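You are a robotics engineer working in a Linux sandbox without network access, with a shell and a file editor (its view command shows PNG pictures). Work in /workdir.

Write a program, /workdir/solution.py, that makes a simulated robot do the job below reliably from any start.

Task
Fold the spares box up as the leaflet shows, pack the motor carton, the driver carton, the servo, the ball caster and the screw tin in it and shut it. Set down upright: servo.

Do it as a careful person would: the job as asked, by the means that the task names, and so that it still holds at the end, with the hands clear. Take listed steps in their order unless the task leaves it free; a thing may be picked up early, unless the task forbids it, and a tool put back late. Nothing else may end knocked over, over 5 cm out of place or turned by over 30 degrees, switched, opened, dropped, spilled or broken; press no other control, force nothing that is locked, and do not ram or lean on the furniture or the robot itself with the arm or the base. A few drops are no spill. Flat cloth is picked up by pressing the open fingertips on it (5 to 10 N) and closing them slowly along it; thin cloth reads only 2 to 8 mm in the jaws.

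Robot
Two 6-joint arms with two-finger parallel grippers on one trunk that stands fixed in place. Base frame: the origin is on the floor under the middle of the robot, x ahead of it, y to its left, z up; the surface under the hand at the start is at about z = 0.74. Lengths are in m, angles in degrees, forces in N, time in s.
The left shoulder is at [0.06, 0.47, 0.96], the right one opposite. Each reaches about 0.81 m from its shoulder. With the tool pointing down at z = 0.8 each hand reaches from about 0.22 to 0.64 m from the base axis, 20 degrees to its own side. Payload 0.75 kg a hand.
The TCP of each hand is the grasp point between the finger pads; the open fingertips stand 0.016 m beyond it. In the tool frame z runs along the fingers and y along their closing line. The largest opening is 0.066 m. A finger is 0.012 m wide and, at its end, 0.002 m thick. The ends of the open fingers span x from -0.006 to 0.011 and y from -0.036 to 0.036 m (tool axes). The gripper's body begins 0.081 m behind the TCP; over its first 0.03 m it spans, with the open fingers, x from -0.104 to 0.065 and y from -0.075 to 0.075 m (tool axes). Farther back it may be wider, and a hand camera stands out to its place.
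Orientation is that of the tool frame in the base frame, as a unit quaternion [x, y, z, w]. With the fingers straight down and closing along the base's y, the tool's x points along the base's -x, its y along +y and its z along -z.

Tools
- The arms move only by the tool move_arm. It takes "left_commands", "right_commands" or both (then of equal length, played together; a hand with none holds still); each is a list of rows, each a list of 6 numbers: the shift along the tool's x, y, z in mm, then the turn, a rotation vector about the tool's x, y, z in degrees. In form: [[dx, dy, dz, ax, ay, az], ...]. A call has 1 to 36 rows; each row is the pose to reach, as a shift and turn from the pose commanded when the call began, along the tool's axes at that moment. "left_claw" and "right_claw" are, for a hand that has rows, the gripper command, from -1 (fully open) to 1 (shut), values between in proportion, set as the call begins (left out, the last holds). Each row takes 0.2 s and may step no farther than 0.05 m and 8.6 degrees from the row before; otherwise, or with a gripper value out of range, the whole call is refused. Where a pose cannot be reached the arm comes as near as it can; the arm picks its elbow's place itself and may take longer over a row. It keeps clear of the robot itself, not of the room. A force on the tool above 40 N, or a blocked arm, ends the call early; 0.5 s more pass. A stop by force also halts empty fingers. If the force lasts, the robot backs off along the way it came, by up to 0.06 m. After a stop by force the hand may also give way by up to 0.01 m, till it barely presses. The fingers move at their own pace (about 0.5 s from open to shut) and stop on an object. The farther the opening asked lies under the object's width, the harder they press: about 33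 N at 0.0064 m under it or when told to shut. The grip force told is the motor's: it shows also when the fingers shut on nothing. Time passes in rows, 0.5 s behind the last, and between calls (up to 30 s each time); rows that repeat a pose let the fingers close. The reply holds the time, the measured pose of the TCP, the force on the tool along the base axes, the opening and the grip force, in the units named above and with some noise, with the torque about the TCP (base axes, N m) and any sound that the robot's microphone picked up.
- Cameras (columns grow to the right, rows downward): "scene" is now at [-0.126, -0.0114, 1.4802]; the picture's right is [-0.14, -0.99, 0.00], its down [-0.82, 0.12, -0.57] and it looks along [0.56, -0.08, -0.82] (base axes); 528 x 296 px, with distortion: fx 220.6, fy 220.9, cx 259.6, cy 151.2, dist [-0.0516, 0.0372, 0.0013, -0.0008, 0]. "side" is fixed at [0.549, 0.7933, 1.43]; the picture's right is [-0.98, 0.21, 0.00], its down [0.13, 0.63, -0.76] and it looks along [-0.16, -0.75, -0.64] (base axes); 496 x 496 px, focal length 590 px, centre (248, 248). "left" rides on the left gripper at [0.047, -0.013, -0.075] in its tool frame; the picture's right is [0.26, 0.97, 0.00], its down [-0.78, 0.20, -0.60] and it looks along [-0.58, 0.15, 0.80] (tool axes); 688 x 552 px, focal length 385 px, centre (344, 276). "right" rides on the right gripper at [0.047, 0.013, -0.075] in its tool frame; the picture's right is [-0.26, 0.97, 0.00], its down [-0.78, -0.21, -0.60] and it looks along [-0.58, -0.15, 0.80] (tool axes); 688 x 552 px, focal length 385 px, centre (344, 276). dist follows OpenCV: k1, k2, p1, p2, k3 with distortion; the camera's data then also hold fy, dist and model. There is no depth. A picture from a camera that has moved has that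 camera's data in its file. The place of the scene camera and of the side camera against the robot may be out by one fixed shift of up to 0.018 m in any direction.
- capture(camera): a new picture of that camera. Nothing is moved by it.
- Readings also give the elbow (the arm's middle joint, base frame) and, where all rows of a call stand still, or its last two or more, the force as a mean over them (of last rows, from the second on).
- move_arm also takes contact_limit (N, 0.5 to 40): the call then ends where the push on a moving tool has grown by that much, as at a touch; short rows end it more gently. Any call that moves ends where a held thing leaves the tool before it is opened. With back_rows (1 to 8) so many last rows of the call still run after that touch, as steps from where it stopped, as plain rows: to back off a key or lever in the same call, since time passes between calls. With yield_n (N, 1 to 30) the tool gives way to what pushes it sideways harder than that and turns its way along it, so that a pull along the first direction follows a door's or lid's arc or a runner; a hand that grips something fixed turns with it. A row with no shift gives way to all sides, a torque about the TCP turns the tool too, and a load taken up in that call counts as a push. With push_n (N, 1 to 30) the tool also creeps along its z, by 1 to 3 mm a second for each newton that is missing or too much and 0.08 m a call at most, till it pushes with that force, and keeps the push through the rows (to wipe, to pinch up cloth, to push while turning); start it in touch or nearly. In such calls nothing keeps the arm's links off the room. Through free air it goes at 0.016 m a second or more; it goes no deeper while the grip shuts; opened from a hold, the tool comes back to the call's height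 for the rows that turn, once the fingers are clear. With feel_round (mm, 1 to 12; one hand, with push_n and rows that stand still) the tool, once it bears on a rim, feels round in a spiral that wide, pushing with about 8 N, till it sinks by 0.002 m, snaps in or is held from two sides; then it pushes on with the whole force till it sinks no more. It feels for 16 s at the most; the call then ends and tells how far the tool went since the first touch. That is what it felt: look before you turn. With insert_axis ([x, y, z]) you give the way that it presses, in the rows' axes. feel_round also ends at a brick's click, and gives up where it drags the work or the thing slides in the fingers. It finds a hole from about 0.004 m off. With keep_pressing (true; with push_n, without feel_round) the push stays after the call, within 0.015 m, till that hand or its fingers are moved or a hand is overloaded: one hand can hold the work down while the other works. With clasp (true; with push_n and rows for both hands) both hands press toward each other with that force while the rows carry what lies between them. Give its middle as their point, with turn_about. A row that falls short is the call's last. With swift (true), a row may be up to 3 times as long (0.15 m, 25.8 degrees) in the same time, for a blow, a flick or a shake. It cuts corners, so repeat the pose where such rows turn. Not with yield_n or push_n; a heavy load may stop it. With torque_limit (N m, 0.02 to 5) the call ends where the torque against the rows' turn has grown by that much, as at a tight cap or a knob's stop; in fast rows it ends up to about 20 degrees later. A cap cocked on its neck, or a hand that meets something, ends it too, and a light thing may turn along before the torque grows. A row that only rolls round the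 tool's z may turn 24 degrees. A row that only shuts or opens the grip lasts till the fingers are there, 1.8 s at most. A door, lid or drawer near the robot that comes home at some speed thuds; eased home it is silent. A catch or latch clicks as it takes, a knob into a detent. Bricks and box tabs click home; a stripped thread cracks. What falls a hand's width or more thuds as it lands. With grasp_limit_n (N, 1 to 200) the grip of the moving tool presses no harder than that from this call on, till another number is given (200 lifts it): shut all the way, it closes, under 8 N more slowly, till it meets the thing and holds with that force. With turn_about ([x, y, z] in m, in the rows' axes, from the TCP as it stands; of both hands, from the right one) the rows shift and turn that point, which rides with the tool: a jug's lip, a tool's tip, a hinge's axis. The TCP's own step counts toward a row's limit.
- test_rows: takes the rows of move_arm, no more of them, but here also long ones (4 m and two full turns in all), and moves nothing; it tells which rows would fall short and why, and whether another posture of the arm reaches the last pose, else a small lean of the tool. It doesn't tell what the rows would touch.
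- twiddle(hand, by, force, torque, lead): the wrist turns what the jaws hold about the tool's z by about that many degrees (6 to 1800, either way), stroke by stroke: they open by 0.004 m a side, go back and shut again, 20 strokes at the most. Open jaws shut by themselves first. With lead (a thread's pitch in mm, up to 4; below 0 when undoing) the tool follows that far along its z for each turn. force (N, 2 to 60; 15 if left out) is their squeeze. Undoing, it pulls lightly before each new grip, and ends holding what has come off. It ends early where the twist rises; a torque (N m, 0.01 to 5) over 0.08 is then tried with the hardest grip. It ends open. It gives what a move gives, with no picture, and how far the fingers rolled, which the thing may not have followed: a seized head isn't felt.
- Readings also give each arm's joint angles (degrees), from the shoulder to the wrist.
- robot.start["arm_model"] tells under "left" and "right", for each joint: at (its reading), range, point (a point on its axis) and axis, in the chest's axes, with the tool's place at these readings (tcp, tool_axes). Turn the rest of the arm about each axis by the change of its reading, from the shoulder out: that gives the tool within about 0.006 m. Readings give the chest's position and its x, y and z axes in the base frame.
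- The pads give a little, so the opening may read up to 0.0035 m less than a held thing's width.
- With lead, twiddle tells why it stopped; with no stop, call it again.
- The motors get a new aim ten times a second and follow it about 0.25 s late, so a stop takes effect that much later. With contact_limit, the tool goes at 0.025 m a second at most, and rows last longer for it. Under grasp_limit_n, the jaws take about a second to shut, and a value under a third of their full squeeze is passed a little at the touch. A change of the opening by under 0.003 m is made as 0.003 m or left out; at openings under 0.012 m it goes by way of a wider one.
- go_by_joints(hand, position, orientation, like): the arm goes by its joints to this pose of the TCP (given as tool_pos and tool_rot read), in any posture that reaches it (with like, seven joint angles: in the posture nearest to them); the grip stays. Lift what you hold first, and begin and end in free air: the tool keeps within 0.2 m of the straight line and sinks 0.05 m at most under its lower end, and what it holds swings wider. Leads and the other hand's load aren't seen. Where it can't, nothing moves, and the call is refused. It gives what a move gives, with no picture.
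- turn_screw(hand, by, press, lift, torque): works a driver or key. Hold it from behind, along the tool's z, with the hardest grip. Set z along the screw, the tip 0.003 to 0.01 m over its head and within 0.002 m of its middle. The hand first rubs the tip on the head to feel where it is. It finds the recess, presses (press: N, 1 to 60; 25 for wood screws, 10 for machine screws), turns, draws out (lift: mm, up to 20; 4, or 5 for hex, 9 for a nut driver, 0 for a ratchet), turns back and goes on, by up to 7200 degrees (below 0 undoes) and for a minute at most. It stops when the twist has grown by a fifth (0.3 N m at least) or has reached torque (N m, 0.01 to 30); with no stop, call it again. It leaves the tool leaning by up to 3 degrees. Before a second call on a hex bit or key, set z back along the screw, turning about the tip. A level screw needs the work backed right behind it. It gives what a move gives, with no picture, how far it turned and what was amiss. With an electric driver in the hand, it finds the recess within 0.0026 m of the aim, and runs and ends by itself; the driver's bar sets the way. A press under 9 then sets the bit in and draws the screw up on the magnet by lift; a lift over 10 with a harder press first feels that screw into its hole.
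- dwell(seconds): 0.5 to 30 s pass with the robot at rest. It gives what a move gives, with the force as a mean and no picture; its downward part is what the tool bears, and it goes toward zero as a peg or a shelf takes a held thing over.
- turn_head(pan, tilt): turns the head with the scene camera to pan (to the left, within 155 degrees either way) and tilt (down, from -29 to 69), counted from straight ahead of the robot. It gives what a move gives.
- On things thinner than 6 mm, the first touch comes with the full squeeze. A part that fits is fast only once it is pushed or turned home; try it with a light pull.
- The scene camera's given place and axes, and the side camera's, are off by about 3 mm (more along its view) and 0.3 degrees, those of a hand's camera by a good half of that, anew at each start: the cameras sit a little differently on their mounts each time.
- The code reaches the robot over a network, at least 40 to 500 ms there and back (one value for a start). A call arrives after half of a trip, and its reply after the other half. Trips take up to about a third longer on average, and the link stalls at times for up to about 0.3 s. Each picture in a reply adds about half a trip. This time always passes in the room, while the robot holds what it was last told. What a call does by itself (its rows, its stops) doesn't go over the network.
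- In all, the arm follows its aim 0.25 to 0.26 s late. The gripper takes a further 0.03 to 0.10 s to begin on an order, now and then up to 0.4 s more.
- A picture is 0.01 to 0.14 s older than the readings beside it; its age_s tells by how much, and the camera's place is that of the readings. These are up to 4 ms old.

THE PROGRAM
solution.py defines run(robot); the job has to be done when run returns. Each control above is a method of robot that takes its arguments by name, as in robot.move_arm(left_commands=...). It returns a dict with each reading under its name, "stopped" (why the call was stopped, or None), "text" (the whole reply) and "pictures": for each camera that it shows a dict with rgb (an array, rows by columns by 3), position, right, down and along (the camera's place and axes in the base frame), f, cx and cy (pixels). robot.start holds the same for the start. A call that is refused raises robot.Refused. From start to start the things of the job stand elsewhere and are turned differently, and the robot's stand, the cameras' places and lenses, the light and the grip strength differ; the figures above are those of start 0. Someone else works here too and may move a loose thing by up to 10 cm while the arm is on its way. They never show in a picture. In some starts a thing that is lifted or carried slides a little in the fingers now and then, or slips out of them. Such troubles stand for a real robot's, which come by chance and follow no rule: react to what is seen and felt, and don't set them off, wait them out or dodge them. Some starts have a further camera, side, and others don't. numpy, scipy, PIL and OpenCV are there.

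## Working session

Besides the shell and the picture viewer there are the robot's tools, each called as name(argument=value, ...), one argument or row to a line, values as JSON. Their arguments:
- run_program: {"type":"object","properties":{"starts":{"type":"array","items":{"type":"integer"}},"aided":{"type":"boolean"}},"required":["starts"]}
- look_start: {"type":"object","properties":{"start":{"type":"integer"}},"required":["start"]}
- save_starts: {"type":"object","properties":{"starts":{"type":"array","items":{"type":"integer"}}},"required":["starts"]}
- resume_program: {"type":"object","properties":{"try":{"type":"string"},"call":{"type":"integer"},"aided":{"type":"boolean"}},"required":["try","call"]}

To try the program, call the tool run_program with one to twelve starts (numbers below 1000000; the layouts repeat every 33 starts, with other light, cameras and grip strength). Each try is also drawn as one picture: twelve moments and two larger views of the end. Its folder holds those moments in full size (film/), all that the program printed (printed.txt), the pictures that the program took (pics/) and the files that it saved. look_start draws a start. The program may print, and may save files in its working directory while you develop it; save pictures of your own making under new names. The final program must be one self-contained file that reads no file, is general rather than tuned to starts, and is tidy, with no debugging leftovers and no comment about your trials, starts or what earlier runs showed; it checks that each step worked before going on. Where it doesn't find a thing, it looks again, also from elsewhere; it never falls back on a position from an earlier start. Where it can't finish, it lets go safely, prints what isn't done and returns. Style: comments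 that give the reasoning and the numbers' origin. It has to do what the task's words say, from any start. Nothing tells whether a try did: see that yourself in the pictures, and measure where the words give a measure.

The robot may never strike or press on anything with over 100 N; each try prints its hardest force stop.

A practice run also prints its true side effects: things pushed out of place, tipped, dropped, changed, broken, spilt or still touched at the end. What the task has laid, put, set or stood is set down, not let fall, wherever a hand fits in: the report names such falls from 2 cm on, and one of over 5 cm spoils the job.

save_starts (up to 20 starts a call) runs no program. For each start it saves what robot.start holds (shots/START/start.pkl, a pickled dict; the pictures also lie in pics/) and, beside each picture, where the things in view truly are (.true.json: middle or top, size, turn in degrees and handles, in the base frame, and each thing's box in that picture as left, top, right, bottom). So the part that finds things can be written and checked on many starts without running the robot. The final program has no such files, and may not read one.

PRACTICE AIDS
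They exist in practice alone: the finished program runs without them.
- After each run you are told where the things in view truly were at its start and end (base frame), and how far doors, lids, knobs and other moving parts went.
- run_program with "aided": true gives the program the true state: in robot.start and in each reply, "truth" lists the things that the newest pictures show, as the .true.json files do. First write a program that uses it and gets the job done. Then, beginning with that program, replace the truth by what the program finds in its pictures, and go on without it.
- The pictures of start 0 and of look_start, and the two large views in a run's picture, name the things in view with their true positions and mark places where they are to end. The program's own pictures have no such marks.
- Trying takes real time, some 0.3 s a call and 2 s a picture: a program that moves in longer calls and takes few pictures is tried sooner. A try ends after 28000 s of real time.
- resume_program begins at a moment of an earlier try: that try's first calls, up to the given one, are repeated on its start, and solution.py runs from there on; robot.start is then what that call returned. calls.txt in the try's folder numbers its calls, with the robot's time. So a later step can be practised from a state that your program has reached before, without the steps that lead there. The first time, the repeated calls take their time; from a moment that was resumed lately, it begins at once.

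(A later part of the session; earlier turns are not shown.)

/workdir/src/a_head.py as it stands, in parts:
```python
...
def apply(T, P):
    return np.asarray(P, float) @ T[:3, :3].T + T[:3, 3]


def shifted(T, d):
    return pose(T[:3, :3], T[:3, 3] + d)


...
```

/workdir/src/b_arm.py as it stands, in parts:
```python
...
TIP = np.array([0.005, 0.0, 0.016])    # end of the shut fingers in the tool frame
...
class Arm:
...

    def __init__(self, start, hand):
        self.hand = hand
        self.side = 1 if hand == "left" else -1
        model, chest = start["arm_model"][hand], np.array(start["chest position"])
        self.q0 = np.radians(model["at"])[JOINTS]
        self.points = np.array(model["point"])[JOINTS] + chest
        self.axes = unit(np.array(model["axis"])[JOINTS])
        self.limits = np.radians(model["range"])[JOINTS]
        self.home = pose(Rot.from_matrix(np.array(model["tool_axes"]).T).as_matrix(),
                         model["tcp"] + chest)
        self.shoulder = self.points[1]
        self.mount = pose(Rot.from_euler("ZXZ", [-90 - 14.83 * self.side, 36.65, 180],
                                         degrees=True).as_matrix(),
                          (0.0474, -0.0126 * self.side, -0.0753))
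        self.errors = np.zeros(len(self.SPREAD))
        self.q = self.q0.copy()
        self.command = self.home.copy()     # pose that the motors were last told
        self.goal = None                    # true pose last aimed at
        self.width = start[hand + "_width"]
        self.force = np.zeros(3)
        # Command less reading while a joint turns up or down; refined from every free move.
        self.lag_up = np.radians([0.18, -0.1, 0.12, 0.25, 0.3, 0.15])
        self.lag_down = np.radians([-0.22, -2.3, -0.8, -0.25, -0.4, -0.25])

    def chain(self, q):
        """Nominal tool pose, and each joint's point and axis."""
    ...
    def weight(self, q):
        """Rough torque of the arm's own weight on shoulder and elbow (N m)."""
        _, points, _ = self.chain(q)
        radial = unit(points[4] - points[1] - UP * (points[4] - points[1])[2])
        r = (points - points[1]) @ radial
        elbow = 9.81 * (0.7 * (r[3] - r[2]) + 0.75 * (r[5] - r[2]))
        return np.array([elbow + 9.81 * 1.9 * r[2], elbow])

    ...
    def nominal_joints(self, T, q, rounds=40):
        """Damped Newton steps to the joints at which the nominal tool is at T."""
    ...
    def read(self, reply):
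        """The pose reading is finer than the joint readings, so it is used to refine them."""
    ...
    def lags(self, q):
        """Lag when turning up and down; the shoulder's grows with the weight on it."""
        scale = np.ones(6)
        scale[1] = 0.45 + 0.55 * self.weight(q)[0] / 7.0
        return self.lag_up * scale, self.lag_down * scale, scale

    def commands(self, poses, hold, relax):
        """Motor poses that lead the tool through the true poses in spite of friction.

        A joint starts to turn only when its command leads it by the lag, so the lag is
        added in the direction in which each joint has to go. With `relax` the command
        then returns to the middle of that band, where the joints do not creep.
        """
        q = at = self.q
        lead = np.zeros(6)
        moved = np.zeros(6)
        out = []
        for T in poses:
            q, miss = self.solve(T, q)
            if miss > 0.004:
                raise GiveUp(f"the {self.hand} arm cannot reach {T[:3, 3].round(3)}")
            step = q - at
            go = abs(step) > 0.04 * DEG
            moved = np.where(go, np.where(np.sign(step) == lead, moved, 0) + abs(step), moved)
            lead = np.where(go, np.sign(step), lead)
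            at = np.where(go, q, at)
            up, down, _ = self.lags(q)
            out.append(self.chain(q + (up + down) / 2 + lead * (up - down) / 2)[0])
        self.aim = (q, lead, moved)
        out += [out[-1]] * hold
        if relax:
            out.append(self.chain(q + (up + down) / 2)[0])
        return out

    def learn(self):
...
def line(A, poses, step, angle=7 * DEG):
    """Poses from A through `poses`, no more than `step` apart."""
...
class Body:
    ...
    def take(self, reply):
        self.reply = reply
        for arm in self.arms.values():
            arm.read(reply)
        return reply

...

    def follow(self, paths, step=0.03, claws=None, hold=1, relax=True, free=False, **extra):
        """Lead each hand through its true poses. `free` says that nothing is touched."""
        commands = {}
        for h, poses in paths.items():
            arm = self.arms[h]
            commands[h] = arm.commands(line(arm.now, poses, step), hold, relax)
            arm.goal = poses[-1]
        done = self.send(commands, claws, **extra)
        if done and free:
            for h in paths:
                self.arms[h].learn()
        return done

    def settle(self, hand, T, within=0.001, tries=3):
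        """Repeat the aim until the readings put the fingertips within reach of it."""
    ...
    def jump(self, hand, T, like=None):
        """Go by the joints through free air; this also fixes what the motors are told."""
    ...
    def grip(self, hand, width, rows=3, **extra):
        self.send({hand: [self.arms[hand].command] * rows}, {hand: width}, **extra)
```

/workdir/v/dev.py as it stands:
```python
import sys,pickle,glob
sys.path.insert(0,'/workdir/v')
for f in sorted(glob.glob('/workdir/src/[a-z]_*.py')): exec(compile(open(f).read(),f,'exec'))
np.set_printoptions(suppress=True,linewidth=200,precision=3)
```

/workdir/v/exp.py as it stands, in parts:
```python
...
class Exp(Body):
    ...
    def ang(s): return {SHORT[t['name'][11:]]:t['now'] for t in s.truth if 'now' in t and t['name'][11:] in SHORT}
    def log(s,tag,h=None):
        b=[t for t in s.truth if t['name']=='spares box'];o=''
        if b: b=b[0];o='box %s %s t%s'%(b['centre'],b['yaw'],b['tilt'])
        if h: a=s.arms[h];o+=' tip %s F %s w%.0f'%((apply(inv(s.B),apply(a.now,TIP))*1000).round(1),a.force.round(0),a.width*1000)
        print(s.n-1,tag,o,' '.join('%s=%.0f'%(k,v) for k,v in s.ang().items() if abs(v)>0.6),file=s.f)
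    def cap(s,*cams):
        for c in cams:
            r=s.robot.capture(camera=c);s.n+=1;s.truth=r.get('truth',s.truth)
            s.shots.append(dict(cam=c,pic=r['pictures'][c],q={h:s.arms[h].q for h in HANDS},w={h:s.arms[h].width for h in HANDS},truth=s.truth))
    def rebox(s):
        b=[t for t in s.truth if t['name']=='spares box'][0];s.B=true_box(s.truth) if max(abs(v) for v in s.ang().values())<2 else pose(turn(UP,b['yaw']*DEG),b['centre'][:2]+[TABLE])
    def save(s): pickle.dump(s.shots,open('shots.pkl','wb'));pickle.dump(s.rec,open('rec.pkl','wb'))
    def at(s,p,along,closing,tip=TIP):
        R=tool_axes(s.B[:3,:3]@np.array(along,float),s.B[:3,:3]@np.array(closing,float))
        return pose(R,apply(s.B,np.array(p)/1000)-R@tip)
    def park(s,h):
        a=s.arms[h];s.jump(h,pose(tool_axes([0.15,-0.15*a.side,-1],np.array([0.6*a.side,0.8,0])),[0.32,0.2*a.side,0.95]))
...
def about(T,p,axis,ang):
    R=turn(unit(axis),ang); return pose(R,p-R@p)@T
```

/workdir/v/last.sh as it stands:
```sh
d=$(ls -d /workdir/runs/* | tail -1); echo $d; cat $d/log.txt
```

View /workdir/v/a.png

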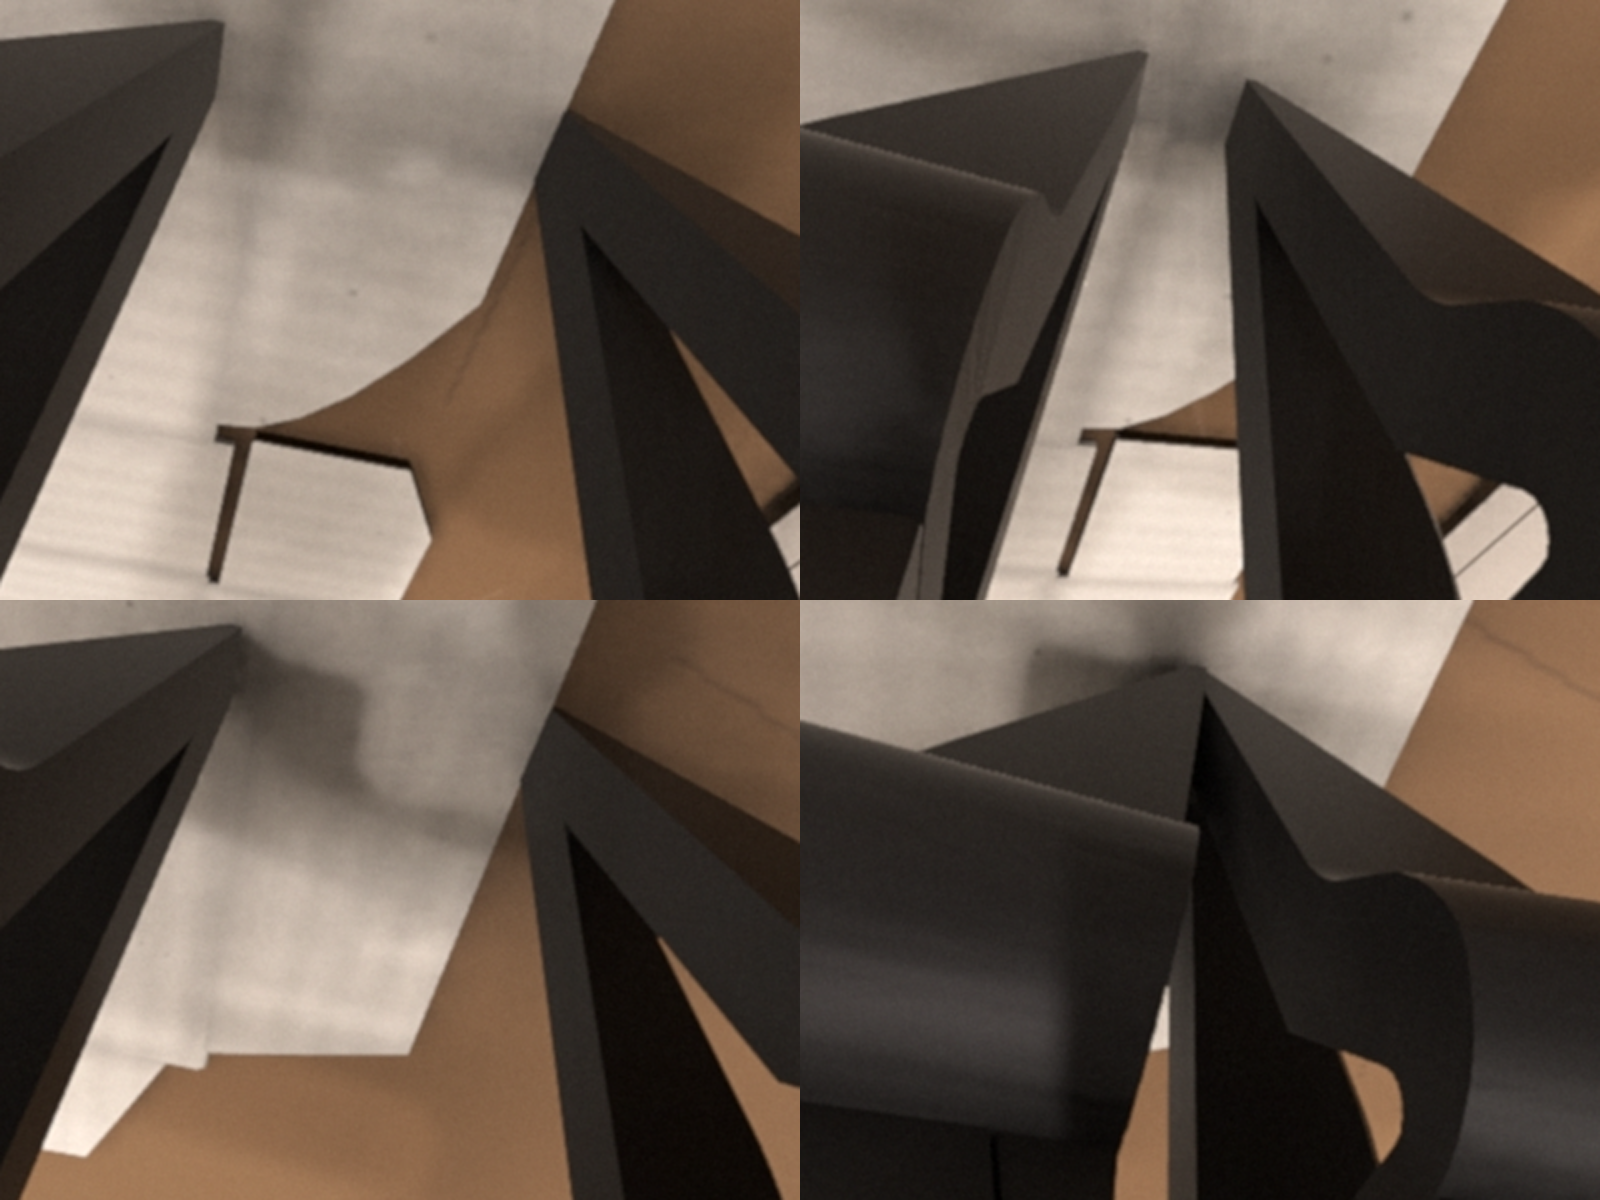

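```bash
cd /workdir; cat > v/stiff.py <<'E'
from dev import *
st=pickle.load(open('/workdir/shots/15/start.pkl','rb'))
rec=pickle.load(open(sys.argv[1]+'/rec.pkl','rb'))
a=Arm(st,'left');X=[];Y=[]
for r in rec[3:]:
    d=r['left'];q=d['q'];qc,_=a.nominal_joints(d['cmd'],q)
    C,p,ax=a.chain(q);J=np.vstack([np.cross(ax,C[:3,3]-p).T,ax.T])
    tau=-J.T@np.r_[d['F'],d['M']]
    X.append(np.degrees(qc-q));Y.append(tau);print(X[-1].round(2),tau.round(2),a.weight(q).round(1))
X=np.array(X);Y=np.array(Y)
for j in range(6):
    k,c=np.polyfit(X[:,j],Y[:,j],1);print(j,k/DEG,c,-c/k,np.std(Y[:,j]-k*X[:,j]-c))
E
python3 v/stiff.py runs/012_start15
```

```text
[-0.27 -1.78 -0.19  0.3  -0.14 -0.56] [ 0.08 -0.35  2.92 -0.09  1.8  -0.07] [4.5 3.5]
[ 14.91 -33.81  28.77  -2.02  -8.92  58.  ] [-0.15 -1.34 -4.43  0.15 -2.48  0.04] [7.1 3.2]
[-0.02 -1.01 -0.21 -0.06 -0.3   0.13] [-0.16 -1.45 -3.6  -0.11 -1.82 -0.06] [7.3 2.9]
[-0.02 -1.28 -0.48  0.18  0.24  0.11] [-0.06 -1.01 -1.79  0.08 -0.79  0.03] [7.3 2.8]
[-0.02 -1.34  0.07  0.06 -0.13  0.09] [ 0.12  0.5   2.31 -0.07  1.22 -0.03] [7.4 2.9]
[-0.02 -1.32 -0.12 -0.14  0.06  0.07] [-0.28  0.23  1.4  -0.02  0.78  0.04] [7.4 2.8]
[-0.02  0.04  0.24 -0.41 -0.64  0.44] [ 0.04  5.94  3.75 -0.13  0.13  0.05] [7.4 2.8]
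[ 0.03  0.77 -0.08 -0.31 -0.64  0.51] [-0.41  9.17  4.93 -0.4  -0.42  0.09] [7.4 2.8]
[ 0.01  0.84 -0.2  -0.31 -0.47  0.54] [ 0.24  8.44  3.72 -0.17 -0.94  0.07] [7.3 2.8]
[-0.1   0.89 -0.27 -0.42 -0.66  0.44] [-0.4   6.19 -0.19 -0.15 -2.5   0.1 ] [7.3 2.8]
[ 0.18 -1.43 -0.07 -0.23 -0.51  0.21] [ 0.57  2.5   3.93 -0.01  1.47  0.01] [7.3 2.8]
[-0.02  0.7   0.11 -0.28 -0.81  0.25] [-0.57  8.28  3.93 -0.22 -0.49  0.05] [7.2 2.8]
[-0.1  -1.58 -0.05 -0.36 -0.02  0.41] [-0.36 -0.51  2.04 -0.16  1.36 -0.06] [7.1 2.8]
[ 0.11 -1.26 -0.37 -0.08  0.28  0.1 ] [-0.34  0.06  0.96  0.03  0.66  0.07] [7.1 2.8]
[ 0.09 -1.41 -0.5   0.12  0.08 -0.14] [ 0.76 -1.07 -0.17  0.15  0.43 -0.04] [6.8 3.2]
[-0.01 -1.35 -0.39  0.19 -0.1  -0.22] [ 0.44 -0.81 -0.4   0.03  0.18 -0.04] [6.8 3.2]
[  2.23  16.27 -29.73  -6.94   6.82 -83.73] [-0.25 -0.87  3.55 -0.04  2.27  0.09] [4.9 2.7]
[-0.1  -0.78 -0.44 -0.05 -0.07 -0.17] [-0.2  -1.1  -3.13  0.04 -1.35  0.02] [5.1 2.1]
[ 0.11 -0.8  -0.27 -0.07  0.08  0.17] [ 0.08 -0.36 -0.69  0.15 -0.1   0.09] [5.2 2. ]
[-0.07 -0.89 -0.48  0.16 -0.06 -0.33] [-0.02 -0.67 -1.38  0.09 -0.68  0.05] [5.2 2. ]
[-0.12  0.14 -0.75  0.02 -0.    0.21] [-0.62  0.53 -3.29 -0.03 -2.16  0.07] [5.2 2. ]
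[ 0.29  0.6  -0.24 -0.4  -0.43  0.54] [-0.3   3.83 -0.65 -0.07 -1.32  0.1 ] [5.2 2. ]
[-0.01  0.52 -0.05 -0.2  -0.37 -0.05] [ 0.25  4.1   0.1  -0.15 -0.68 -0.03] [5.2 2. ]
[-0.    0.5  -0.01 -0.2  -0.42 -0.05] [ 0.08  4.27  0.09 -0.2  -0.73 -0.04] [5.2 2. ]
[ 0.04  0.62 -0.57  0.16 -0.33 -0.24] [ 0.13  2.13 -4.03 -0.05 -2.55  0.03] [5.3 2. ]
[ 0.03  0.69 -0.74  0.19  0.01 -0.24] [ 0.02  2.68 -3.43 -0.21 -2.38 -0.02] [5.4 2. ]
[-0.14  0.42 -0.34 -0.15  0.   -0.12] [-0.63  2.   -1.13 -0.27 -1.39  0.  ] [5.5 2.1]
[ 0.02 -0.01 -0.54 -0.15  0.32  0.13] [-0.1   0.33 -2.9  -0.12 -1.67  0.03] [5.8 2.1]
[ 0.17 -0.69 -0.16  0.17 -0.1   0.02] [0.04 2.22 2.51 0.06 0.56 0.03] [5.7 2.1]
[ 0.02 -1.3  -0.34 -0.13  0.24 -0.06] [ 0.13 -1.03 -0.48 -0.01  0.11 -0.  ] [5.4 2.7]
[ 0.02 -1.19 -0.29 -0.12  0.23 -0.05] [ 0.5  -0.47  0.05  0.2   0.2  -0.04] [5.4 2.7]
0 -0.4439858508216271 -0.04029753526310421 -5.200342963819085 0.33546818931172423
1 4.999044701025751 1.7748127368200843 -20.341742338288793 3.041350362451521
2 -7.3468028917665045 0.1087931266616128 0.8484489225549123 2.485126826929479
3 -0.15868980027956855 -0.05539227324630471 -19.99966897089419 0.13488842521620717
4 17.153656767312647 -0.362679707404518 1.2114044737630565 1.1713651515723063
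5 -0.025550833078016758 0.020302459515420555 45.5267051534864 0.05045158774540561
```

```bash
cd /workdir; cat > v/stiff.py <<'E'
from dev import *
st=pickle.load(open('/workdir/shots/15/start.pkl','rb'))
rec=pickle.load(open(sys.argv[1]+'/rec.pkl','rb'))
a=Arm(st,'left');X=[];Y=[];F=[];Js=[]
for r in rec[4:]:
    d=r['left'];q=d['q'];qc,_=a.nominal_joints(d['cmd'],q)
    if abs(qc-q).max()>0.1: continue
    C,p,ax=a.chain(q);J=np.vstack([np.cross(ax,C[:3,3]-p).T,ax.T])
    X.append(np.degrees(qc-q));F.append(np.r_[d['F'],d['M']]);Js.append(J)
    print(X[-1].round(2),F[-1],d['mF'])
X=np.array(X);F=np.array(F);Js=np.array(Js)
Y=-np.einsum('nij,ni->nj',Js[:,:3],F[:,:3])
for j in range(6):
    A=np.c_[X,np.ones(len(X))];k=np.linalg.lstsq(A,Y[:,j],rcond=None)[0];print(j,(k[:6]/DEG).round(0),k[6].round(2),np.std(Y[:,j]-A@k).round(2),np.std(Y[:,j]).round(2))
E
python3 v/stiff.py runs/012_start15
```

```text
[-0.02 -1.01 -0.21 -0.06 -0.3   0.13] [-9.2   5.3   0.5  -0.24 -0.21  0.07] None
[-0.02 -1.28 -0.48  0.18  0.24  0.11] [-4.1   2.5  -0.5  -0.05 -0.17 -0.02] None
[-0.02 -1.34  0.07  0.06 -0.13  0.09] [ 6.7  -4.   -1.4   0.13  0.31  0.01] None
[-0.02 -1.32 -0.12 -0.14  0.06  0.07] [ 3.8  -3.   -1.1   0.15  0.11 -0.05] None
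[-0.02  0.04  0.24 -0.41 -0.64  0.44] [ 3.6  -2.   12.1   0.26  0.66 -0.08] None
[ 0.03  0.77 -0.08 -0.31 -0.64  0.51] [ 2.6  -2.3  20.    0.33  1.13 -0.15] None
[ 0.01  0.84 -0.2  -0.31 -0.47  0.54] [ 0.6   0.5  19.6   0.31  1.03 -0.12] [1.29, -0.66, 19.88]
[-0.1   0.89 -0.27 -0.42 -0.66  0.44] [-9.2   5.2  18.2   0.12  0.42 -0.12] [-5.66, 2.8, 18.19]
[ 0.18 -1.43 -0.07 -0.23 -0.51  0.21] [ 9.3  -4.5   2.2   0.15  0.62 -0.03] None
[-0.02  0.7   0.11 -0.28 -0.81  0.25] [-0.1  -1.2  18.8   0.35  0.8  -0.06] None
[-0.1  -1.58 -0.05 -0.36 -0.02  0.41] [ 6.2  -5.1  -4.1   0.02  0.14  0.06] None
[ 0.11 -1.26 -0.37 -0.08  0.28  0.1 ] [ 2.2  -2.1  -1.3  -0.01 -0.11 -0.07] None
[ 0.09 -1.41 -0.5   0.12  0.08 -0.14] [ 1.9   0.6  -3.1  -0.22 -0.18  0.02] None
[-0.01 -1.35 -0.39  0.19 -0.1  -0.22] [ 0.4   0.8  -2.2  -0.23 -0.16  0.01] [0.22, 0.63, -2.77]
[-0.1  -0.78 -0.44 -0.05 -0.07 -0.17] [-6.6   3.7   0.5  -0.05 -0.15 -0.01] None
[ 0.11 -0.8  -0.27 -0.07  0.08  0.17] [-1.3   1.4  -0.8  -0.12 -0.25 -0.08] None
[-0.07 -0.89 -0.48  0.16 -0.06 -0.33] [-2.3   1.6   0.    0.09  0.09 -0.05] None
[-0.12  0.14 -0.75  0.02 -0.    0.21] [-8.9   4.    8.    0.15  0.28 -0.09] None
[ 0.29  0.6  -0.24 -0.4  -0.43  0.54] [-6.3   3.5  15.3  -0.15  0.18 -0.12] None
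[-0.01  0.52 -0.05 -0.2  -0.37 -0.05] [-4.7   3.9  14.2  -0.47 -0.1   0.02] [-5.78, 3.79, 14.38]
[-0.    0.5  -0.01 -0.2  -0.42 -0.05] [-5.2   3.6  14.8  -0.46 -0.11  0.03] [-5.11, 3.64, 14.83]
[ 0.04  0.62 -0.57  0.16 -0.33 -0.24] [-12.2    8.7   13.7   -0.4   -0.09  -0.04] None
[ 0.03  0.69 -0.74  0.19  0.01 -0.24] [-11.7    7.9   14.6   -0.49  -0.08   0.  ] None
[-0.14  0.42 -0.34 -0.15  0.   -0.12] [-5.7   1.7   9.5   0.11  0.25  0.01] None
[ 0.02 -0.01 -0.54 -0.15  0.32  0.13] [-7.7   5.2   5.4  -0.14 -0.25 -0.07] None
[ 0.17 -0.69 -0.16  0.17 -0.1   0.02] [ 4.   -2.7   4.4   0.02  0.36  0.03] None
[ 0.02 -1.3  -0.34 -0.13  0.24 -0.06] [ 0.6   0.   -2.9   0.01  0.06  0.01] None
[ 0.02 -1.19 -0.29 -0.12  0.23 -0.05] [ 1.7   0.4  -1.6   0.03  0.01  0.04] [0.34, -0.54, -1.88]
0 [ 95.  -8.  -6.  -6. -21. -32.] -0.13 0.26 0.33
1 [  28.  127.  229.  146. -160.  235.] 3.43 1.27 3.45
2 [ 94. -13. 429. 163. -55. 261.] 1.81 1.65 2.87
3 [ 32.  -4.  -3.   6.  -9. -12.] -0.05 0.08 0.12
4 [ 75. -42. 196.  41.  14.  69.] 0.21 0.69 1.3
5 [-0. -0. -0.  0. -0.  0.] -0.0 0.0 0.0
```

```bash
cd /workdir; python3 - <<'E'
s=open('src/b_arm.py').read()
s=s.replace("def commands(self, poses, hold, relax):","def commands(self, poses, hold, relax, push=None):")
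s=s.replace("""            up, down, _ = self.lags(q)
            out.append(self.chain(q + (up + down) / 2 + lead * (up - down) / 2)[0])
""","""            up, down, _ = self.lags(q)
            bend = np.zeros(6)
            if push is not None:
                C, points, axes = self.chain(q)
                bend = np.cross(axes, apply(C, TIP) - points) @ push / self.STIFF
                lead[1] = np.sign(bend[1])
            out.append(self.chain(q + bend + (up + down) / 2 + lead * (up - down) / 2)[0])
""")
s=s.replace("""    def __init__(self, start, hand):""","""    STIFF = np.array([120.0, 265, 227, 25, 60, 20])     # N m per radian of each joint

    def __init__(self, start, hand):""")
s=s.replace("relax=True, free=False, **extra):","relax=True, free=False, push={}, **extra):")
s=s.replace("arm.commands(line(arm.now, poses, step), hold, relax)","arm.commands(line(arm.now, poses, step), hold, relax and h not in push, push.get(h))")
open('src/b_arm.py','w').write(s)
E
cat > solution.py <<'E'
import sys; sys.path.insert(0,'/workdir/v')
from exp import *
def run(robot):
    e=Exp(robot); e.park('left'); e.park('right'); e.take(robot.turn_head(pan=35,tilt=52)); e.cap('scene'); e.log('start')
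    def pinch(name,h,H,az,L,sgn,press=10,limit=8,rolls=(3,6,10,20,30,45)):
        e.rebox()
        a=e.arms[h]; d=np.array([np.cos(az*DEG),np.sin(az*DEG),0]); H=np.array(H,float)
        w=(L+10)/1000; tilt=2.2/(L+10)
        along=-UP*np.cos(tilt)-d*np.sin(tilt)
        tin=np.array([0.005,-sgn*w/2,0.016])
        Q=lambda z:e.at(H-5*d+[0,0,z],along,sgn*d,tip=tin)
        def lg(t):
            T=inv(e.B)@a.now; ww=a.width/2
            i=apply(T,[0.005,-sgn*ww,0.016])*1000-H; o=apply(T,[0.005,sgn*ww,0.016])*1000-H
            e.log('%s %s in(%.1f,%.1f) out(%.1f,%.1f) F%s w%.1f g%.1f'%(name,t,i@d,i[2],o@d,o[2],a.force.round(),a.width*1000,e.reply[h+'_grip_force']))
        e.jump(h,Q(90))
        e.follow({h:[Q(14)]},claws={h:w},free=True,grasp_limit_n=200); e.settle(h,Q(10)); lg('above')
        e.follow({h:[Q(3)]},step=0.004,push={h:-UP*2}); lg('down')
        e.grip(h,0,rows=6,grasp_limit_n=limit); lg('shut')
        e.follow({h:[Q(3)]},step=0.004,push={h:-UP*press}); lg('press')
        ax=e.B[:3,:3]@np.cross(d,UP); p=apply(a.now,[0.005,-sgn*a.width/2,0.016]); T0=a.now; r0=0
        for r in rolls:
            e.follow({h:[about(T0,p,ax,x*DEG) for x in np.linspace(r0,r,4)[1:]]},step=0.004,push={h:-UP*press},hold=0); lg('roll%d'%r); r0=r
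            if a.width<0.025: break
        e.cap(h)
        e.follow({h:[shifted(a.now,UP*0.004)]},claws={h:0.066},grasp_limit_n=200); lg('open')
        e.follow({h:[shifted(a.now,UP*0.08)]}); lg('off'); e.take(robot.dwell(seconds=5)); lg('later')
    pinch('flap','left',[0,265,0],90,37,1,press=10,limit=6)
    pinch('fW','left',[87,200,0],0,37.7,1,press=12,limit=8)
    e.cap('scene','side')
    e.save()
E
```

```text
(no output)
```

run_program(
  starts=[15],
  aided=true,
)

```text
start 15: the program ran to its end; ended at 69 s after 36 calls; force stops 0; side effects: none; picture: runs/013_start15/film.png
truly, at the start (base frame, m): spares box middle [0.398, 0.004, 0.741], turned 11.0 degrees; motor carton middle [0.591, -0.226, 0.755], turned -20.0 degrees; spares box inside top [0.398, 0.006, 0.743], turned 11.0 degrees; driver carton middle [0.447, -0.222, 0.749], turned -128.0 degrees; servo middle [0.388, -0.228, 0.755], turned -94.0 degrees; ball caster middle [0.555, -0.151, 0.751], turned -4.0 degrees; screw tin middle [0.309, -0.207, 0.75], turned -152.0 degrees; spares box back wall middle [0.38, 0.102, 0.741], turned to -0.0 degrees (shut 90.0, open 0.0); spares box left side middle [0.286, -0.017, 0.741], turned to 0.0 degrees (shut 90.0, open 0.0); spares box left back ear middle [0.268, 0.08, 0.741], turned to 0.0 degrees (shut 90.0, open 0.0); spares box front wall middle [0.417, -0.093, 0.741], turned to -0.0 degrees (shut 90.0, open 0.0); spares box right side middle [0.511, 0.026, 0.741], turned to 0.0 degrees (shut 90.0, open 0.0); spares box left front ear middle [0.305, -0.117, 0.741], turned to -0.0 degrees (shut 90.0, open 0.0); spares box lid middle [0.363, 0.194, 0.741], turned to 0.0 degrees (shut 90.0, open 0.0); spares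 box right back ear middle [0.492, 0.123, 0.741], turned to 0.0 degrees (shut 90.0, open 0.0); spares box wall top middle [0.422, -0.119, 0.741], turned to -0.0 degrees (shut 90.0, open 0.0)
truly, at the end (base frame, m): spares box middle [0.403, -0.018, 0.742], turned 13.0 degrees; motor carton middle [0.591, -0.226, 0.755], turned -20.0 degrees; spares box inside top [0.403, -0.016, 0.743], turned 13.0 degrees; driver carton middle [0.447, -0.222, 0.749], turned -128.0 degrees; servo middle [0.388, -0.228, 0.755], turned -94.0 degrees; ball caster middle [0.555, -0.151, 0.751], turned -4.0 degrees; screw tin middle [0.309, -0.207, 0.75], turned -152.0 degrees; spares box right lid wing middle [0.459, 0.197, 0.742], turned to 1.1 degrees (shut 90.0, open 0.0); spares box right back ear middle [0.491, 0.105, 0.742], turned to 0.3 degrees (shut 90.0, open 0.0); spares box lid middle [0.359, 0.17, 0.741], turned to 0.0 degrees (shut 90.0, open 0.0); spares box lid flap middle [0.338, 0.257, 0.742], turned to 0.6 degrees (shut 90.0, open 0.0); spares box back wall middle [0.38, 0.079, 0.742], turned to -0.0 degrees (shut 90.0, open 0.0); spares box left front ear middle [0.316, -0.143, 0.742], turned to 0.0 degrees (shut 90.0, open 0.0); leaflet middle [0.665, 0.099, 0.873], turned -88.0 degrees; spares box right side middle [0.515, 0.009, 0.742], turned to 0.1 degrees (shut 90.0, open 0.0); spares box left lid wing middle [0.257, 0.149, 0.742], turned to 0.4 degrees (shut 90.0, open 0.0)
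truly, parts that move: spares box back wall turns from 90 (shut) to 0 (open) degrees: -0 at the start, -0.2 to -0 on the way, -0 at the end; spares box left side turns from 90 (shut) to 0 (open) degrees: 0 at the start, 0 to 0 on the way, 0 at the end; spares box left back ear turns from 90 (shut) to 0 (open) degrees: 0 at the start, 0 to 0 on the way, 0 at the end; spares box front wall turns from 90 (shut) to 0 (open) degrees: -0 at the start, -0 to -0 on the way, -0 at the end; spares box right side turns from 90 (shut) to 0 (open) degrees: 0 at the start, 0 to 0.1 on the way, 0.1 at the end; spares box left front ear turns from 90 (shut) to 0 (open) degrees: -0 at the start, -0 to -0 on the way, 0 at the end; spares box lid turns from 90 (shut) to 0 (open) degrees: 0 at the start, 0 to 0.1 on the way, 0 at the end; spares box right back ear turns from 90 (shut) to 0 (open) degrees: 0 at the start, 0 to 0.3 on the way, 0.3 at the end
```

```bash
cd /workdir; sh v/last.sh
```

```text
/workdir/runs/013_start15
4 start box [0.398, 0.004, 0.741] 11.0 t0 
8 flap above in(-5.7,10.7) out(41.2,8.2) F[-4.  0.  0.] w46.9 g0.1 box [0.398, 0.004, 0.741] 11.0 t0 
9 flap down in(-6.6,3.0) out(40.3,0.4) F[0. 1. 7.] w46.9 g0.1 box [0.398, 0.004, 0.741] 11.0 t0 
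10 flap shut in(-2.4,3.0) out(38.0,1.0) F[-3.  4.  9.] w40.5 g7.5 box [0.398, 0.005, 0.742] 11.0 t0 flap=1
11 flap press in(-2.5,2.9) out(38.0,0.9) F[10. -4. 12.] w40.5 g8.1 box [0.398, 0.005, 0.742] 11.0 t0 
12 flap roll3 in(-1.7,2.9) out(37.9,3.0) F[-8.  5. 15.] w39.6 g5.5 box [0.398, 0.005, 0.741] 11.0 t0 flap=4
13 flap roll6 in(-1.7,3.2) out(37.9,5.2) F[-8.  6. 14.] w39.6 g4.7 box [0.398, 0.005, 0.741] 11.0 t0 flap=7
14 flap roll10 in(0.1,3.4) out(32.2,7.3) F[-5.  4. 10.] w32.4 g0.4 box [0.398, 0.007, 0.742] 11.0 t0 
15 flap roll20 in(11.8,3.9) out(20.2,6.5) F[-8.  6.  6.] w8.7 g0.0 box [0.397, 0.015, 0.742] 11.0 t0 
17 flap open in(-15.1,3.2) out(46.9,22.2) F[4. 0. 5.] w64.9 g0.2 box [0.405, -0.012, 0.742] 11.0 t0 
18 flap off in(-15.4,81.2) out(47.2,100.4) F[ 4. -3. -4.] w65.5 g0.0 box [0.404, -0.012, 0.742] 11.0 t0 
19 flap later in(-15.4,81.7) out(47.3,100.9) F[ 3. -2. -3.] w65.5 g0.0 box [0.404, -0.012, 0.742] 11.0 t0 
23 fW above in(-4.4,9.1) out(43.2,7.1) F[ 7. -4. -1.] w47.6 g0.0 box [0.404, -0.012, 0.742] 11.0 t0 
24 fW down in(-4.7,3.3) out(43.0,1.2) F[ 1. -1. 11.] w47.8 g0.7 box [0.404, -0.013, 0.742] 11.0 t0 
25 fW shut in(-2.6,3.0) out(39.4,1.0) F[ 2. -1. 13.] w42.1 g6.7 box [0.406, -0.013, 0.742] 11.0 t0 
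26 fW press in(-2.8,2.9) out(39.3,0.9) F[-7.  3. 15.] w42.1 g6.3 box [0.406, -0.013, 0.742] 11.0 t0 
27 fW roll3 in(-2.9,2.7) out(39.2,2.8) F[10. -7. 21.] w42.1 g6.4 box [0.406, -0.013, 0.742] 11.0 t0 fW=4
28 fW roll6 in(-3.1,2.8) out(38.7,5.0) F[ 9. -6. 23.] w41.9 g5.7 box [0.406, -0.013, 0.742] 11.0 t0 fW=7
29 fW roll10 in(-0.6,2.9) out(24.5,5.8) F[ 0. -2. 25.] w25.3 g1.7 box [0.408, -0.013, 0.742] 11.0 t0 fW=1
30 fW roll20 in(8.0,2.8) out(8.0,2.8) F[-1. -6. 20.] w0.0 g9.2 box [0.415, -0.012, 0.742] 10.0 t0 fW=1
32 fW open in(-18.9,3.8) out(44.2,22.6) F[1. 1. 4.] w65.8 g0.1 box [0.404, -0.018, 0.742] 13.0 t0 fW=1
33 fW off in(-19.7,81.3) out(43.6,99.9) F[-2.  1. -3.] w66.0 g0.0 box [0.403, -0.018, 0.742] 13.0 t0 fW=1
34 fW later in(-19.0,82.0) out(44.3,100.6) F[-1.  1. -3.] w66.0 g0.1 box [0.403, -0.018, 0.742] 13.0 t0 fW=1
```

```bash
cd /workdir; sed -i "s/'%s=%.0f'%(k,v) for k,v in s.ang().items() if abs(v)>0.6/'%s=%.1f'%(k,v) for k,v in s.ang().items() if abs(v)>0.4/" v/exp.py
cat > solution.py <<'E'
import sys; sys.path.insert(0,'/workdir/v')
from exp import *
def run(robot):
    e=Exp(robot); e.park('left'); e.park('right'); e.take(robot.turn_head(pan=35,tilt=52)); e.cap('scene'); e.log('start')
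    def pinch(name,h,H,az,L,sgn,press=10,limit=8,rolls=(3,6,10,20,30,45),n=2):
        e.rebox()
        a=e.arms[h]; d=np.array([np.cos(az*DEG),np.sin(az*DEG),0]); H=np.array(H,float)
        w=(L+12)/1000; tilt=2.2/(L+10)
        along=-UP*np.cos(tilt)-d*np.sin(tilt)
        tin=np.array([0.005,-sgn*w/2,0.016])
        Q=lambda z:e.at(H-8*d+[0,0,z],along,sgn*d,tip=tin)
        def lg(t):
            T=inv(e.B)@a.now; ww=a.width/2
            i=apply(T,[0.005,-sgn*ww,0.016])*1000-H; o=apply(T,[0.005,sgn*ww,0.016])*1000-H
            print(e.n,'%s %s in(%.1f,%.1f) out(%.1f,%.1f) tilt %.1f F%s w%.1f g%.1f'%(name,t,i@d,i[2],o@d,o[2],np.degrees(np.arctan2((o-i)[2],(o-i)@d)),a.force.round(),a.width*1000,e.reply[h+'_grip_force']),{k:v for k,v in e.ang().items() if abs(v)>0.2},file=e.f)
        e.jump(h,Q(90))
        e.follow({h:[Q(14)]},claws={h:w},free=True,grasp_limit_n=200); e.settle(h,Q(10)); lg('above')
        e.follow({h:[Q(3)]},step=0.004,push={h:-UP*2}); lg('down')
        e.grip(h,0,rows=6,grasp_limit_n=4); lg('shut')
        e.follow({h:[Q(3)]},step=0.004,push={h:-UP*press}); lg('press')
        e.grip(h,0,rows=3,grasp_limit_n=limit); lg('shut')
        ax=e.B[:3,:3]@np.cross(d,UP); p=apply(a.now,[0.005,-sgn*a.width/2,0.016]); T0=a.now; r0=0
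        for r in rolls:
            e.follow({h:[about(T0,p,ax,x*DEG) for x in np.linspace(r0,r,n)[1:]]},step=0.004,push={h:-UP*press},hold=0); lg('roll%d'%r); r0=r
            if a.width<0.03: break
            if r in (6,9,12,30,45): e.cap(h)
        e.follow({h:[shifted(a.now,UP*0.004)]},claws={h:0.066},grasp_limit_n=200); lg('open')
        e.follow({h:[shifted(a.now,UP*0.08)]}); lg('off')
    pinch('flap','left',[0,265,0],90,37,1,press=18,limit=14,rolls=(2,4,6,7,8,9,10,11,12,14,16,20,25,30,45))
    pinch('fW','left',[87,200,0],0,37.7,1,press=12,limit=8,rolls=(40,),n=12)
    pinch('flap','left',[0,265,0],90,37,1,press=10,limit=2,rolls=(1,2,3,4,5,6,7,8,9,10,11,12,14,16,20,25,30,45))
    e.save()
E
```

```text
(no output)
```

run_program(
  starts=[15],
  aided=true,
)

```text
start 15: the program ran to its end; ended at 89 s after 54 calls; force stops 0; side effects: none; picture: runs/014_start15/film.png
truly, at the start (base frame, m): spares box middle [0.398, 0.004, 0.741], turned 11.0 degrees; motor carton middle [0.591, -0.226, 0.755], turned -20.0 degrees; spares box inside top [0.398, 0.006, 0.743], turned 11.0 degrees; driver carton middle [0.447, -0.222, 0.749], turned -128.0 degrees; servo middle [0.388, -0.228, 0.755], turned -94.0 degrees; ball caster middle [0.555, -0.151, 0.751], turned -4.0 degrees; screw tin middle [0.309, -0.207, 0.75], turned -152.0 degrees; spares box back wall middle [0.38, 0.102, 0.741], turned to -0.0 degrees (shut 90.0, open 0.0); spares box left side middle [0.286, -0.017, 0.741], turned to 0.0 degrees (shut 90.0, open 0.0); spares box left back ear middle [0.268, 0.08, 0.741], turned to 0.0 degrees (shut 90.0, open 0.0); spares box front wall middle [0.417, -0.093, 0.741], turned to -0.0 degrees (shut 90.0, open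 0.0); spares box right side middle [0.511, 0.026, 0.741], turned to 0.0 degrees (shut 90.0, open 0.0); spares box left front ear middle [0.305, -0.117, 0.741], turned to -0.0 degrees (shut 90.0, open 0.0); spares box lid middle [0.363, 0.194, 0.741], turned to 0.0 degrees (shut 90.0, open 0.0); spares box right back ear middle [0.492, 0.123, 0.741], turned to 0.0 degrees (shut 90.0, open 0.0); spares box wall top middle [0.422, -0.119, 0.741], turned to -0.0 degrees (shut 90.0, open 0.0)
truly, at the end (base frame, m): spares box middle [0.399, -0.028, 0.742], turned 11.0 degrees; motor carton middle [0.591, -0.226, 0.755], turned -20.0 degrees; spares box inside top [0.398, -0.027, 0.743], turned 11.0 degrees; driver carton middle [0.448, -0.228, 0.749], turned -130.0 degrees; servo middle [0.389, -0.23, 0.755], turned -92.0 degrees; ball caster middle [0.555, -0.151, 0.751], turned -4.0 degrees; screw tin middle [0.309, -0.207, 0.75], turned -152.0 degrees; spares box lid flap middle [0.346, 0.25, 0.742], turned to 0.5 degrees (shut 90.0, open 0.0); spares box lid middle [0.363, 0.162, 0.741], turned to -0.0 degrees (shut 90.0, open 0.0); spares box right lid wing middle [0.464, 0.184, 0.742], turned to 0.6 degrees (shut 90.0, open 0.0); spares box left lid wing middle [0.26, 0.145, 0.742], turned to 0.3 degrees (shut 90.0, open 0.0); spares box left front ear middle [0.306, -0.15, 0.742], turned to 0.0 degrees (shut 90.0, open 0.0); spares box back wall middle [0.38, 0.069, 0.741], turned to 0.0 degrees (shut 90.0, open 0.0); spares box inner wall middle [0.427, -0.176, 0.742], turned to 0.0 degrees (shut 90.0, open 0.0); spares box wall top middle [0.422, -0.151, 0.741], turned to 0.0 degrees (shut 90.0, open 0.0); spares box front wall middle [0.417, -0.126, 0.742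], turned to -0.0 degrees (shut 90.0, open 0.0)
truly, parts that move: spares box back wall turns from 90 (shut) to 0 (open) degrees: -0 at the start, -0.2 to -0 on the way, 0 at the end; spares box left side turns from 90 (shut) to 0 (open) degrees: 0 at the start, 0 to 0 on the way, 0 at the end; spares box left back ear turns from 90 (shut) to 0 (open) degrees: 0 at the start, 0 to 0.1 on the way, 0.1 at the end; spares box front wall turns from 90 (shut) to 0 (open) degrees: -0 at the start, -0 to -0 on the way, -0 at the end; spares box right side turns from 90 (shut) to 0 (open) degrees: 0 at the start, 0 to 0.1 on the way, 0.1 at the end; spares box left front ear turns from 90 (shut) to 0 (open) degrees: -0 at the start, -0 to 0.1 on the way, 0 at the end; spares box lid turns from 90 (shut) to 0 (open) degrees: 0 at the start, 0 to 0.1 on the way, -0 at the end; spares box right back ear turns from 90 (shut) to 0 (open) degrees: 0 at the start, 0 to 0 on the way, 0 at the end
```

```bash
cd /workdir; sh v/last.sh
```

```text
/workdir/runs/014_start15
4 start box [0.398, 0.004, 0.741] 11.0 t0 
10 flap above in(-7.8,10.0) out(41.2,7.8) tilt -2.6 F[-4.  3. -2.] w49.0 g0.0 {}
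11 flap down in(-8.5,3.1) out(40.3,0.7) tilt -2.8 F[-3.  2.  9.] w48.8 g0.1 {}
12 flap shut in(-7.2,3.0) out(37.1,0.6) tilt -3.0 F[-5.  3.  8.] w44.4 g3.9 {}
13 flap press in(-7.2,2.6) out(37.2,0.4) tilt -2.9 F[ 9. -5. 16.] w44.4 g4.2 {}
14 flap shut in(-7.0,2.7) out(37.1,0.5) tilt -2.8 F[ 9. -5. 16.] w44.2 g12.1 {'flap': 0.3}
15 flap roll2 in(-5.1,2.9) out(37.0,2.6) tilt -0.4 F[-6.  5. 20.] w42.1 g12.5 {'flap': 3.3}
16 flap roll4 in(-4.8,2.6) out(37.2,3.6) tilt 1.4 F[-8.  7. 21.] w42.1 g12.1 {'flap': 5.3}
17 flap roll6 in(-5.1,2.8) out(36.9,5.2) tilt 3.3 F[-7.  6. 19.] w42.1 g11.6 {'flap': 7.6}
19 flap roll7 in(-5.2,2.8) out(36.8,5.9) tilt 4.2 F[-7.  7. 22.] w42.1 g11.7 {'flap': 8.6}
20 flap roll8 in(-5.0,2.9) out(36.9,6.6) tilt 5.1 F[-7.  7. 20.] w42.1 g11.9 {'flap': 9.5}
21 flap roll9 in(-5.0,2.8) out(36.6,7.3) tilt 6.2 F[-8.  8. 21.] w41.9 g11.7 {'flap': 10.6}
23 flap roll10 in(-5.0,2.9) out(36.6,8.0) tilt 7.1 F[-8.  9. 21.] w41.9 g13.2 {'flap': 11.6}
24 flap roll11 in(-4.9,3.0) out(36.3,8.9) tilt 8.1 F[-9.  9. 22.] w41.6 g12.5 {'flap': 12.8}
25 flap roll12 in(-5.0,2.9) out(36.1,9.4) tilt 9.0 F[-8.  8. 22.] w41.6 g12.6 {'flap': 13.8}
27 flap roll14 in(2.8,3.5) out(19.9,6.8) tilt 10.9 F[-2. -1. 14.] w17.5 g0.7 {}
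28 flap open in(-20.9,3.8) out(43.9,16.1) tilt 10.8 F[ 2. -0.  1.] w66.0 g0.0 {'flap': 0.5, 'fW': 0.5}
29 flap off in(-21.2,82.4) out(43.6,94.8) tilt 10.9 F[ 5. -4. -3.] w66.0 g0.1 {'flap': 0.5, 'fW': 0.5}
34 fW above in(-8.7,8.4) out(41.2,5.9) tilt -2.8 F[ 1. -1. -1.] w49.9 g0.0 {'fW': 0.5, 'flap': 0.5}
35 fW down in(-7.9,3.2) out(42.2,1.0) tilt -2.5 F[-6.  4. 10.] w50.1 g0.4 {'fW': 0.5, 'flap': 0.5}
36 fW shut in(-6.1,3.0) out(39.7,1.1) tilt -2.4 F[-7.  3. 10.] w45.8 g2.3 {'fW': 0.6, 'flap': 0.5}
37 fW press in(-6.1,2.8) out(39.2,0.6) tilt -2.7 F[ 6. -5. 18.] w45.3 g4.0 {'fW': 0.3, 'flap': 0.5}
38 fW shut in(-6.1,2.8) out(39.2,0.6) tilt -2.7 F[ 6. -4. 18.] w45.3 g6.4 {'fW': 0.3, 'flap': 0.5}
39 fW roll40 in(-0.0,4.2) out(7.6,9.7) tilt 35.7 F[-0. -0.  9.] w9.4 g0.1 {'fW': 0.5, 'flap': 0.5, 'nW': 0.3}
40 fW open in(-12.8,4.1) out(39.0,43.1) tilt 37.0 F[-0.  3. 12.] w64.9 g0.0 {'fW': 0.6, 'flap': 0.7, 'nW': 0.3}
41 fW off in(-13.2,80.9) out(39.7,120.4) tilt 36.8 F[ 2. -2. -2.] w66.0 g0.1 {'fW': 0.6, 'flap': 0.7, 'nW': 0.3}
45 flap above in(-7.5,10.3) out(41.4,8.0) tilt -2.7 F[ 1. -0. -2.] w49.0 g0.1 {'flap': 0.7, 'fW': 0.6, 'nW': 0.3}
46 flap down in(-9.4,3.2) out(39.6,0.6) tilt -3.0 F[-6.  4.  6.] w49.0 g0.2 {'flap': 0.7, 'fW': 0.6, 'nW': 0.3}
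47 flap shut in(-1.3,3.2) out(30.7,1.6) tilt -2.9 F[-6.  5.  8.] w32.0 g3.4 {'flap': 1.5, 'fW': 0.6, 'nW': 0.3}
48 flap press in(-1.0,2.9) out(31.0,1.2) tilt -2.9 F[11. -5. 11.] w32.0 g3.8 {'flap': 1.2, 'fW': 0.6, 'nW': 0.3}
49 flap shut in(-0.8,2.8) out(31.1,1.2) tilt -2.9 F[ 9. -4. 12.] w32.0 g4.1 {'fW': 0.6, 'nW': 0.3}
50 flap roll1 in(-0.7,2.9) out(31.3,1.8) tilt -1.9 F[-7.  6. 12.] w32.0 g3.3 {'fW': 0.6, 'nW': 0.3}
51 flap roll2 in(-0.5,3.1) out(31.2,2.7) tilt -0.7 F[-7.  5. 12.] w31.7 g3.4 {'fW': 0.6, 'nW': 0.3}
52 flap roll3 in(-0.5,3.1) out(30.8,3.2) tilt 0.2 F[-5.  4. 12.] w31.3 g1.7 {'fW': 0.6, 'nW': 0.3}
53 flap roll4 in(2.2,3.1) out(23.8,3.5) tilt 1.2 F[-3.  1. 10.] w21.6 g1.6 {'fW': 0.6, 'nW': 0.3}
54 flap open in(-18.0,4.7) out(47.4,6.4) tilt 1.5 F[ 0. -1. -4.] w65.5 g0.1 {'flap': 0.5, 'fW': 0.6, 'nW': 0.3}
55 flap off in(-18.3,83.1) out(47.2,84.8) tilt 1.5 F[ 5. -3. -2.] w65.5 g0.0 {'flap': 0.5, 'fW': 0.6, 'nW': 0.3}
```

```bash
cd /workdir; python3 - <<'E'
import sys; sys.path.insert(0,'v')
from dev import *
st=pickle.load(open('/workdir/shots/15/start.pkl','rb'))
rec=pickle.load(open('runs/014_start15/rec.pkl','rb'))
a=Arm(st,'left');ax=np.array([np.cos(11*DEG),np.sin(11*DEG),0]);d=np.cross(UP,ax)
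for i,r in enumerate(rec[7:27]):
    x=r['left'];q=x['q'];qc,_=a.nominal_joints(x['cmd'],q)
    print(i+7,np.degrees(qc-q).round(2),'Fz',x['F'][2],'Fv',round(x['F']@d,1),'M',round(x['M']@ax,2))
E
cat runs/014_start15/calls.txt | head -32 | cut -c1-150
```

```text
7 [ 0.11 -0.94 -0.3   0.07 -0.09 -0.23] Fz -2.3 Fv 4.0 M -0.13
8 [ 0.   -1.01 -0.31  0.17 -0.08 -0.27] Fz -2.3 Fv 3.5 M -0.21
9 [ 0.01  0.1  -0.2  -0.04 -0.41  0.11] Fz 9.2 Fv 2.5 M 0.19
10 [ 0.02  0.02 -0.1  -0.06 -0.13  0.18] Fz 7.9 Fv 4.0 M -0.32
11 [ 0.12  1.16  1.07 -0.54  0.7   0.07] Fz 15.6 Fv -6.8 M -0.72
12 [ 0.05  1.18  1.06 -0.33  0.66 -0.33] Fz 16.6 Fv -6.1 M -0.68
13 [ 0.05  1.38 -0.02  0.18  0.14 -0.56] Fz 20.3 Fv 6.1 M -0.63
14 [ 0.32  1.33 -0.06 -0.38  0.16  0.29] Fz 21.3 Fv 8.5 M -0.59
15 [ 0.17  1.42 -0.23 -0.04  0.29 -0.06] Fz 18.8 Fv 7.3 M -0.64
16 [ 0.18  1.45 -0.32  0.01  0.4   0.  ] Fz 21.8 Fv 8.7 M -0.62
17 [ 0.27  1.52 -0.43 -0.09  0.49  0.17] Fz 20.1 Fv 8.3 M -0.59
18 [ 0.23  1.47 -0.37  0.05  0.37  0.09] Fz 20.9 Fv 9.5 M -0.61
19 [ 0.26  1.5  -0.43  0.01  0.38  0.24] Fz 20.9 Fv 10.1 M -0.6
20 [ 0.3   1.47 -0.34 -0.04  0.17  0.33] Fz 21.9 Fv 10.4 M -0.66
21 [ 0.31  1.48 -0.39 -0.05  0.21  0.33] Fz 22.1 Fv 8.9 M -0.68
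22 [-0.19  0.98  0.09  0.02  0.21 -0.1 ] Fz 13.5 Fv -0.4 M -0.07
23 [ 0.2  -0.95 -0.25  0.1  -0.04  0.  ] Fz 0.8 Fv -0.5 M 0.23
24 [ 0.06 -1.34 -0.16 -0.06 -0.03 -0.01] Fz -2.6 Fv -4.7 M 0.14
25 [  5.73 -18.13  30.84 -10.38  -7.13 101.62] Fz 0.4 Fv 10.3 M -0.14
26 [-0.02 -1.22 -0.5  -0.05 -0.04  0.21] Fz 0.4 Fv 0.3 M 0.09
1 2.3 s go_by_joints
2 4.0 s go_by_joints
3 5.8 s turn_head
4 6.1 s capture
5 7.5 s go_by_joints
6 9.3 s move_arm
7 10.6 s move_arm
8 12.0 s move_arm
9 13.3 s move_arm
10 14.7 s move_arm
11 21.4 s move_arm
12 22.6 s move_arm
13 23.9 s move_arm
14 25.3 s move_arm
15 26.3 s move_arm
16 27.2 s move_arm
17 27.5 s capture
18 28.6 s move_arm
19 29.5 s move_arm
20 30.5 s move_arm
21 30.7 s capture
22 31.8 s move_arm
23 32.7 s move_arm
24 33.7 s move_arm
25 33.9 s capture
26 35.7 s move_arm
27 37.1 s move_arm
28 38.8 s move_arm
29 41.0 s go_by_joints
30 42.8 s move_arm
31 44.2 s move_arm
32 45.5 s move_arm
```

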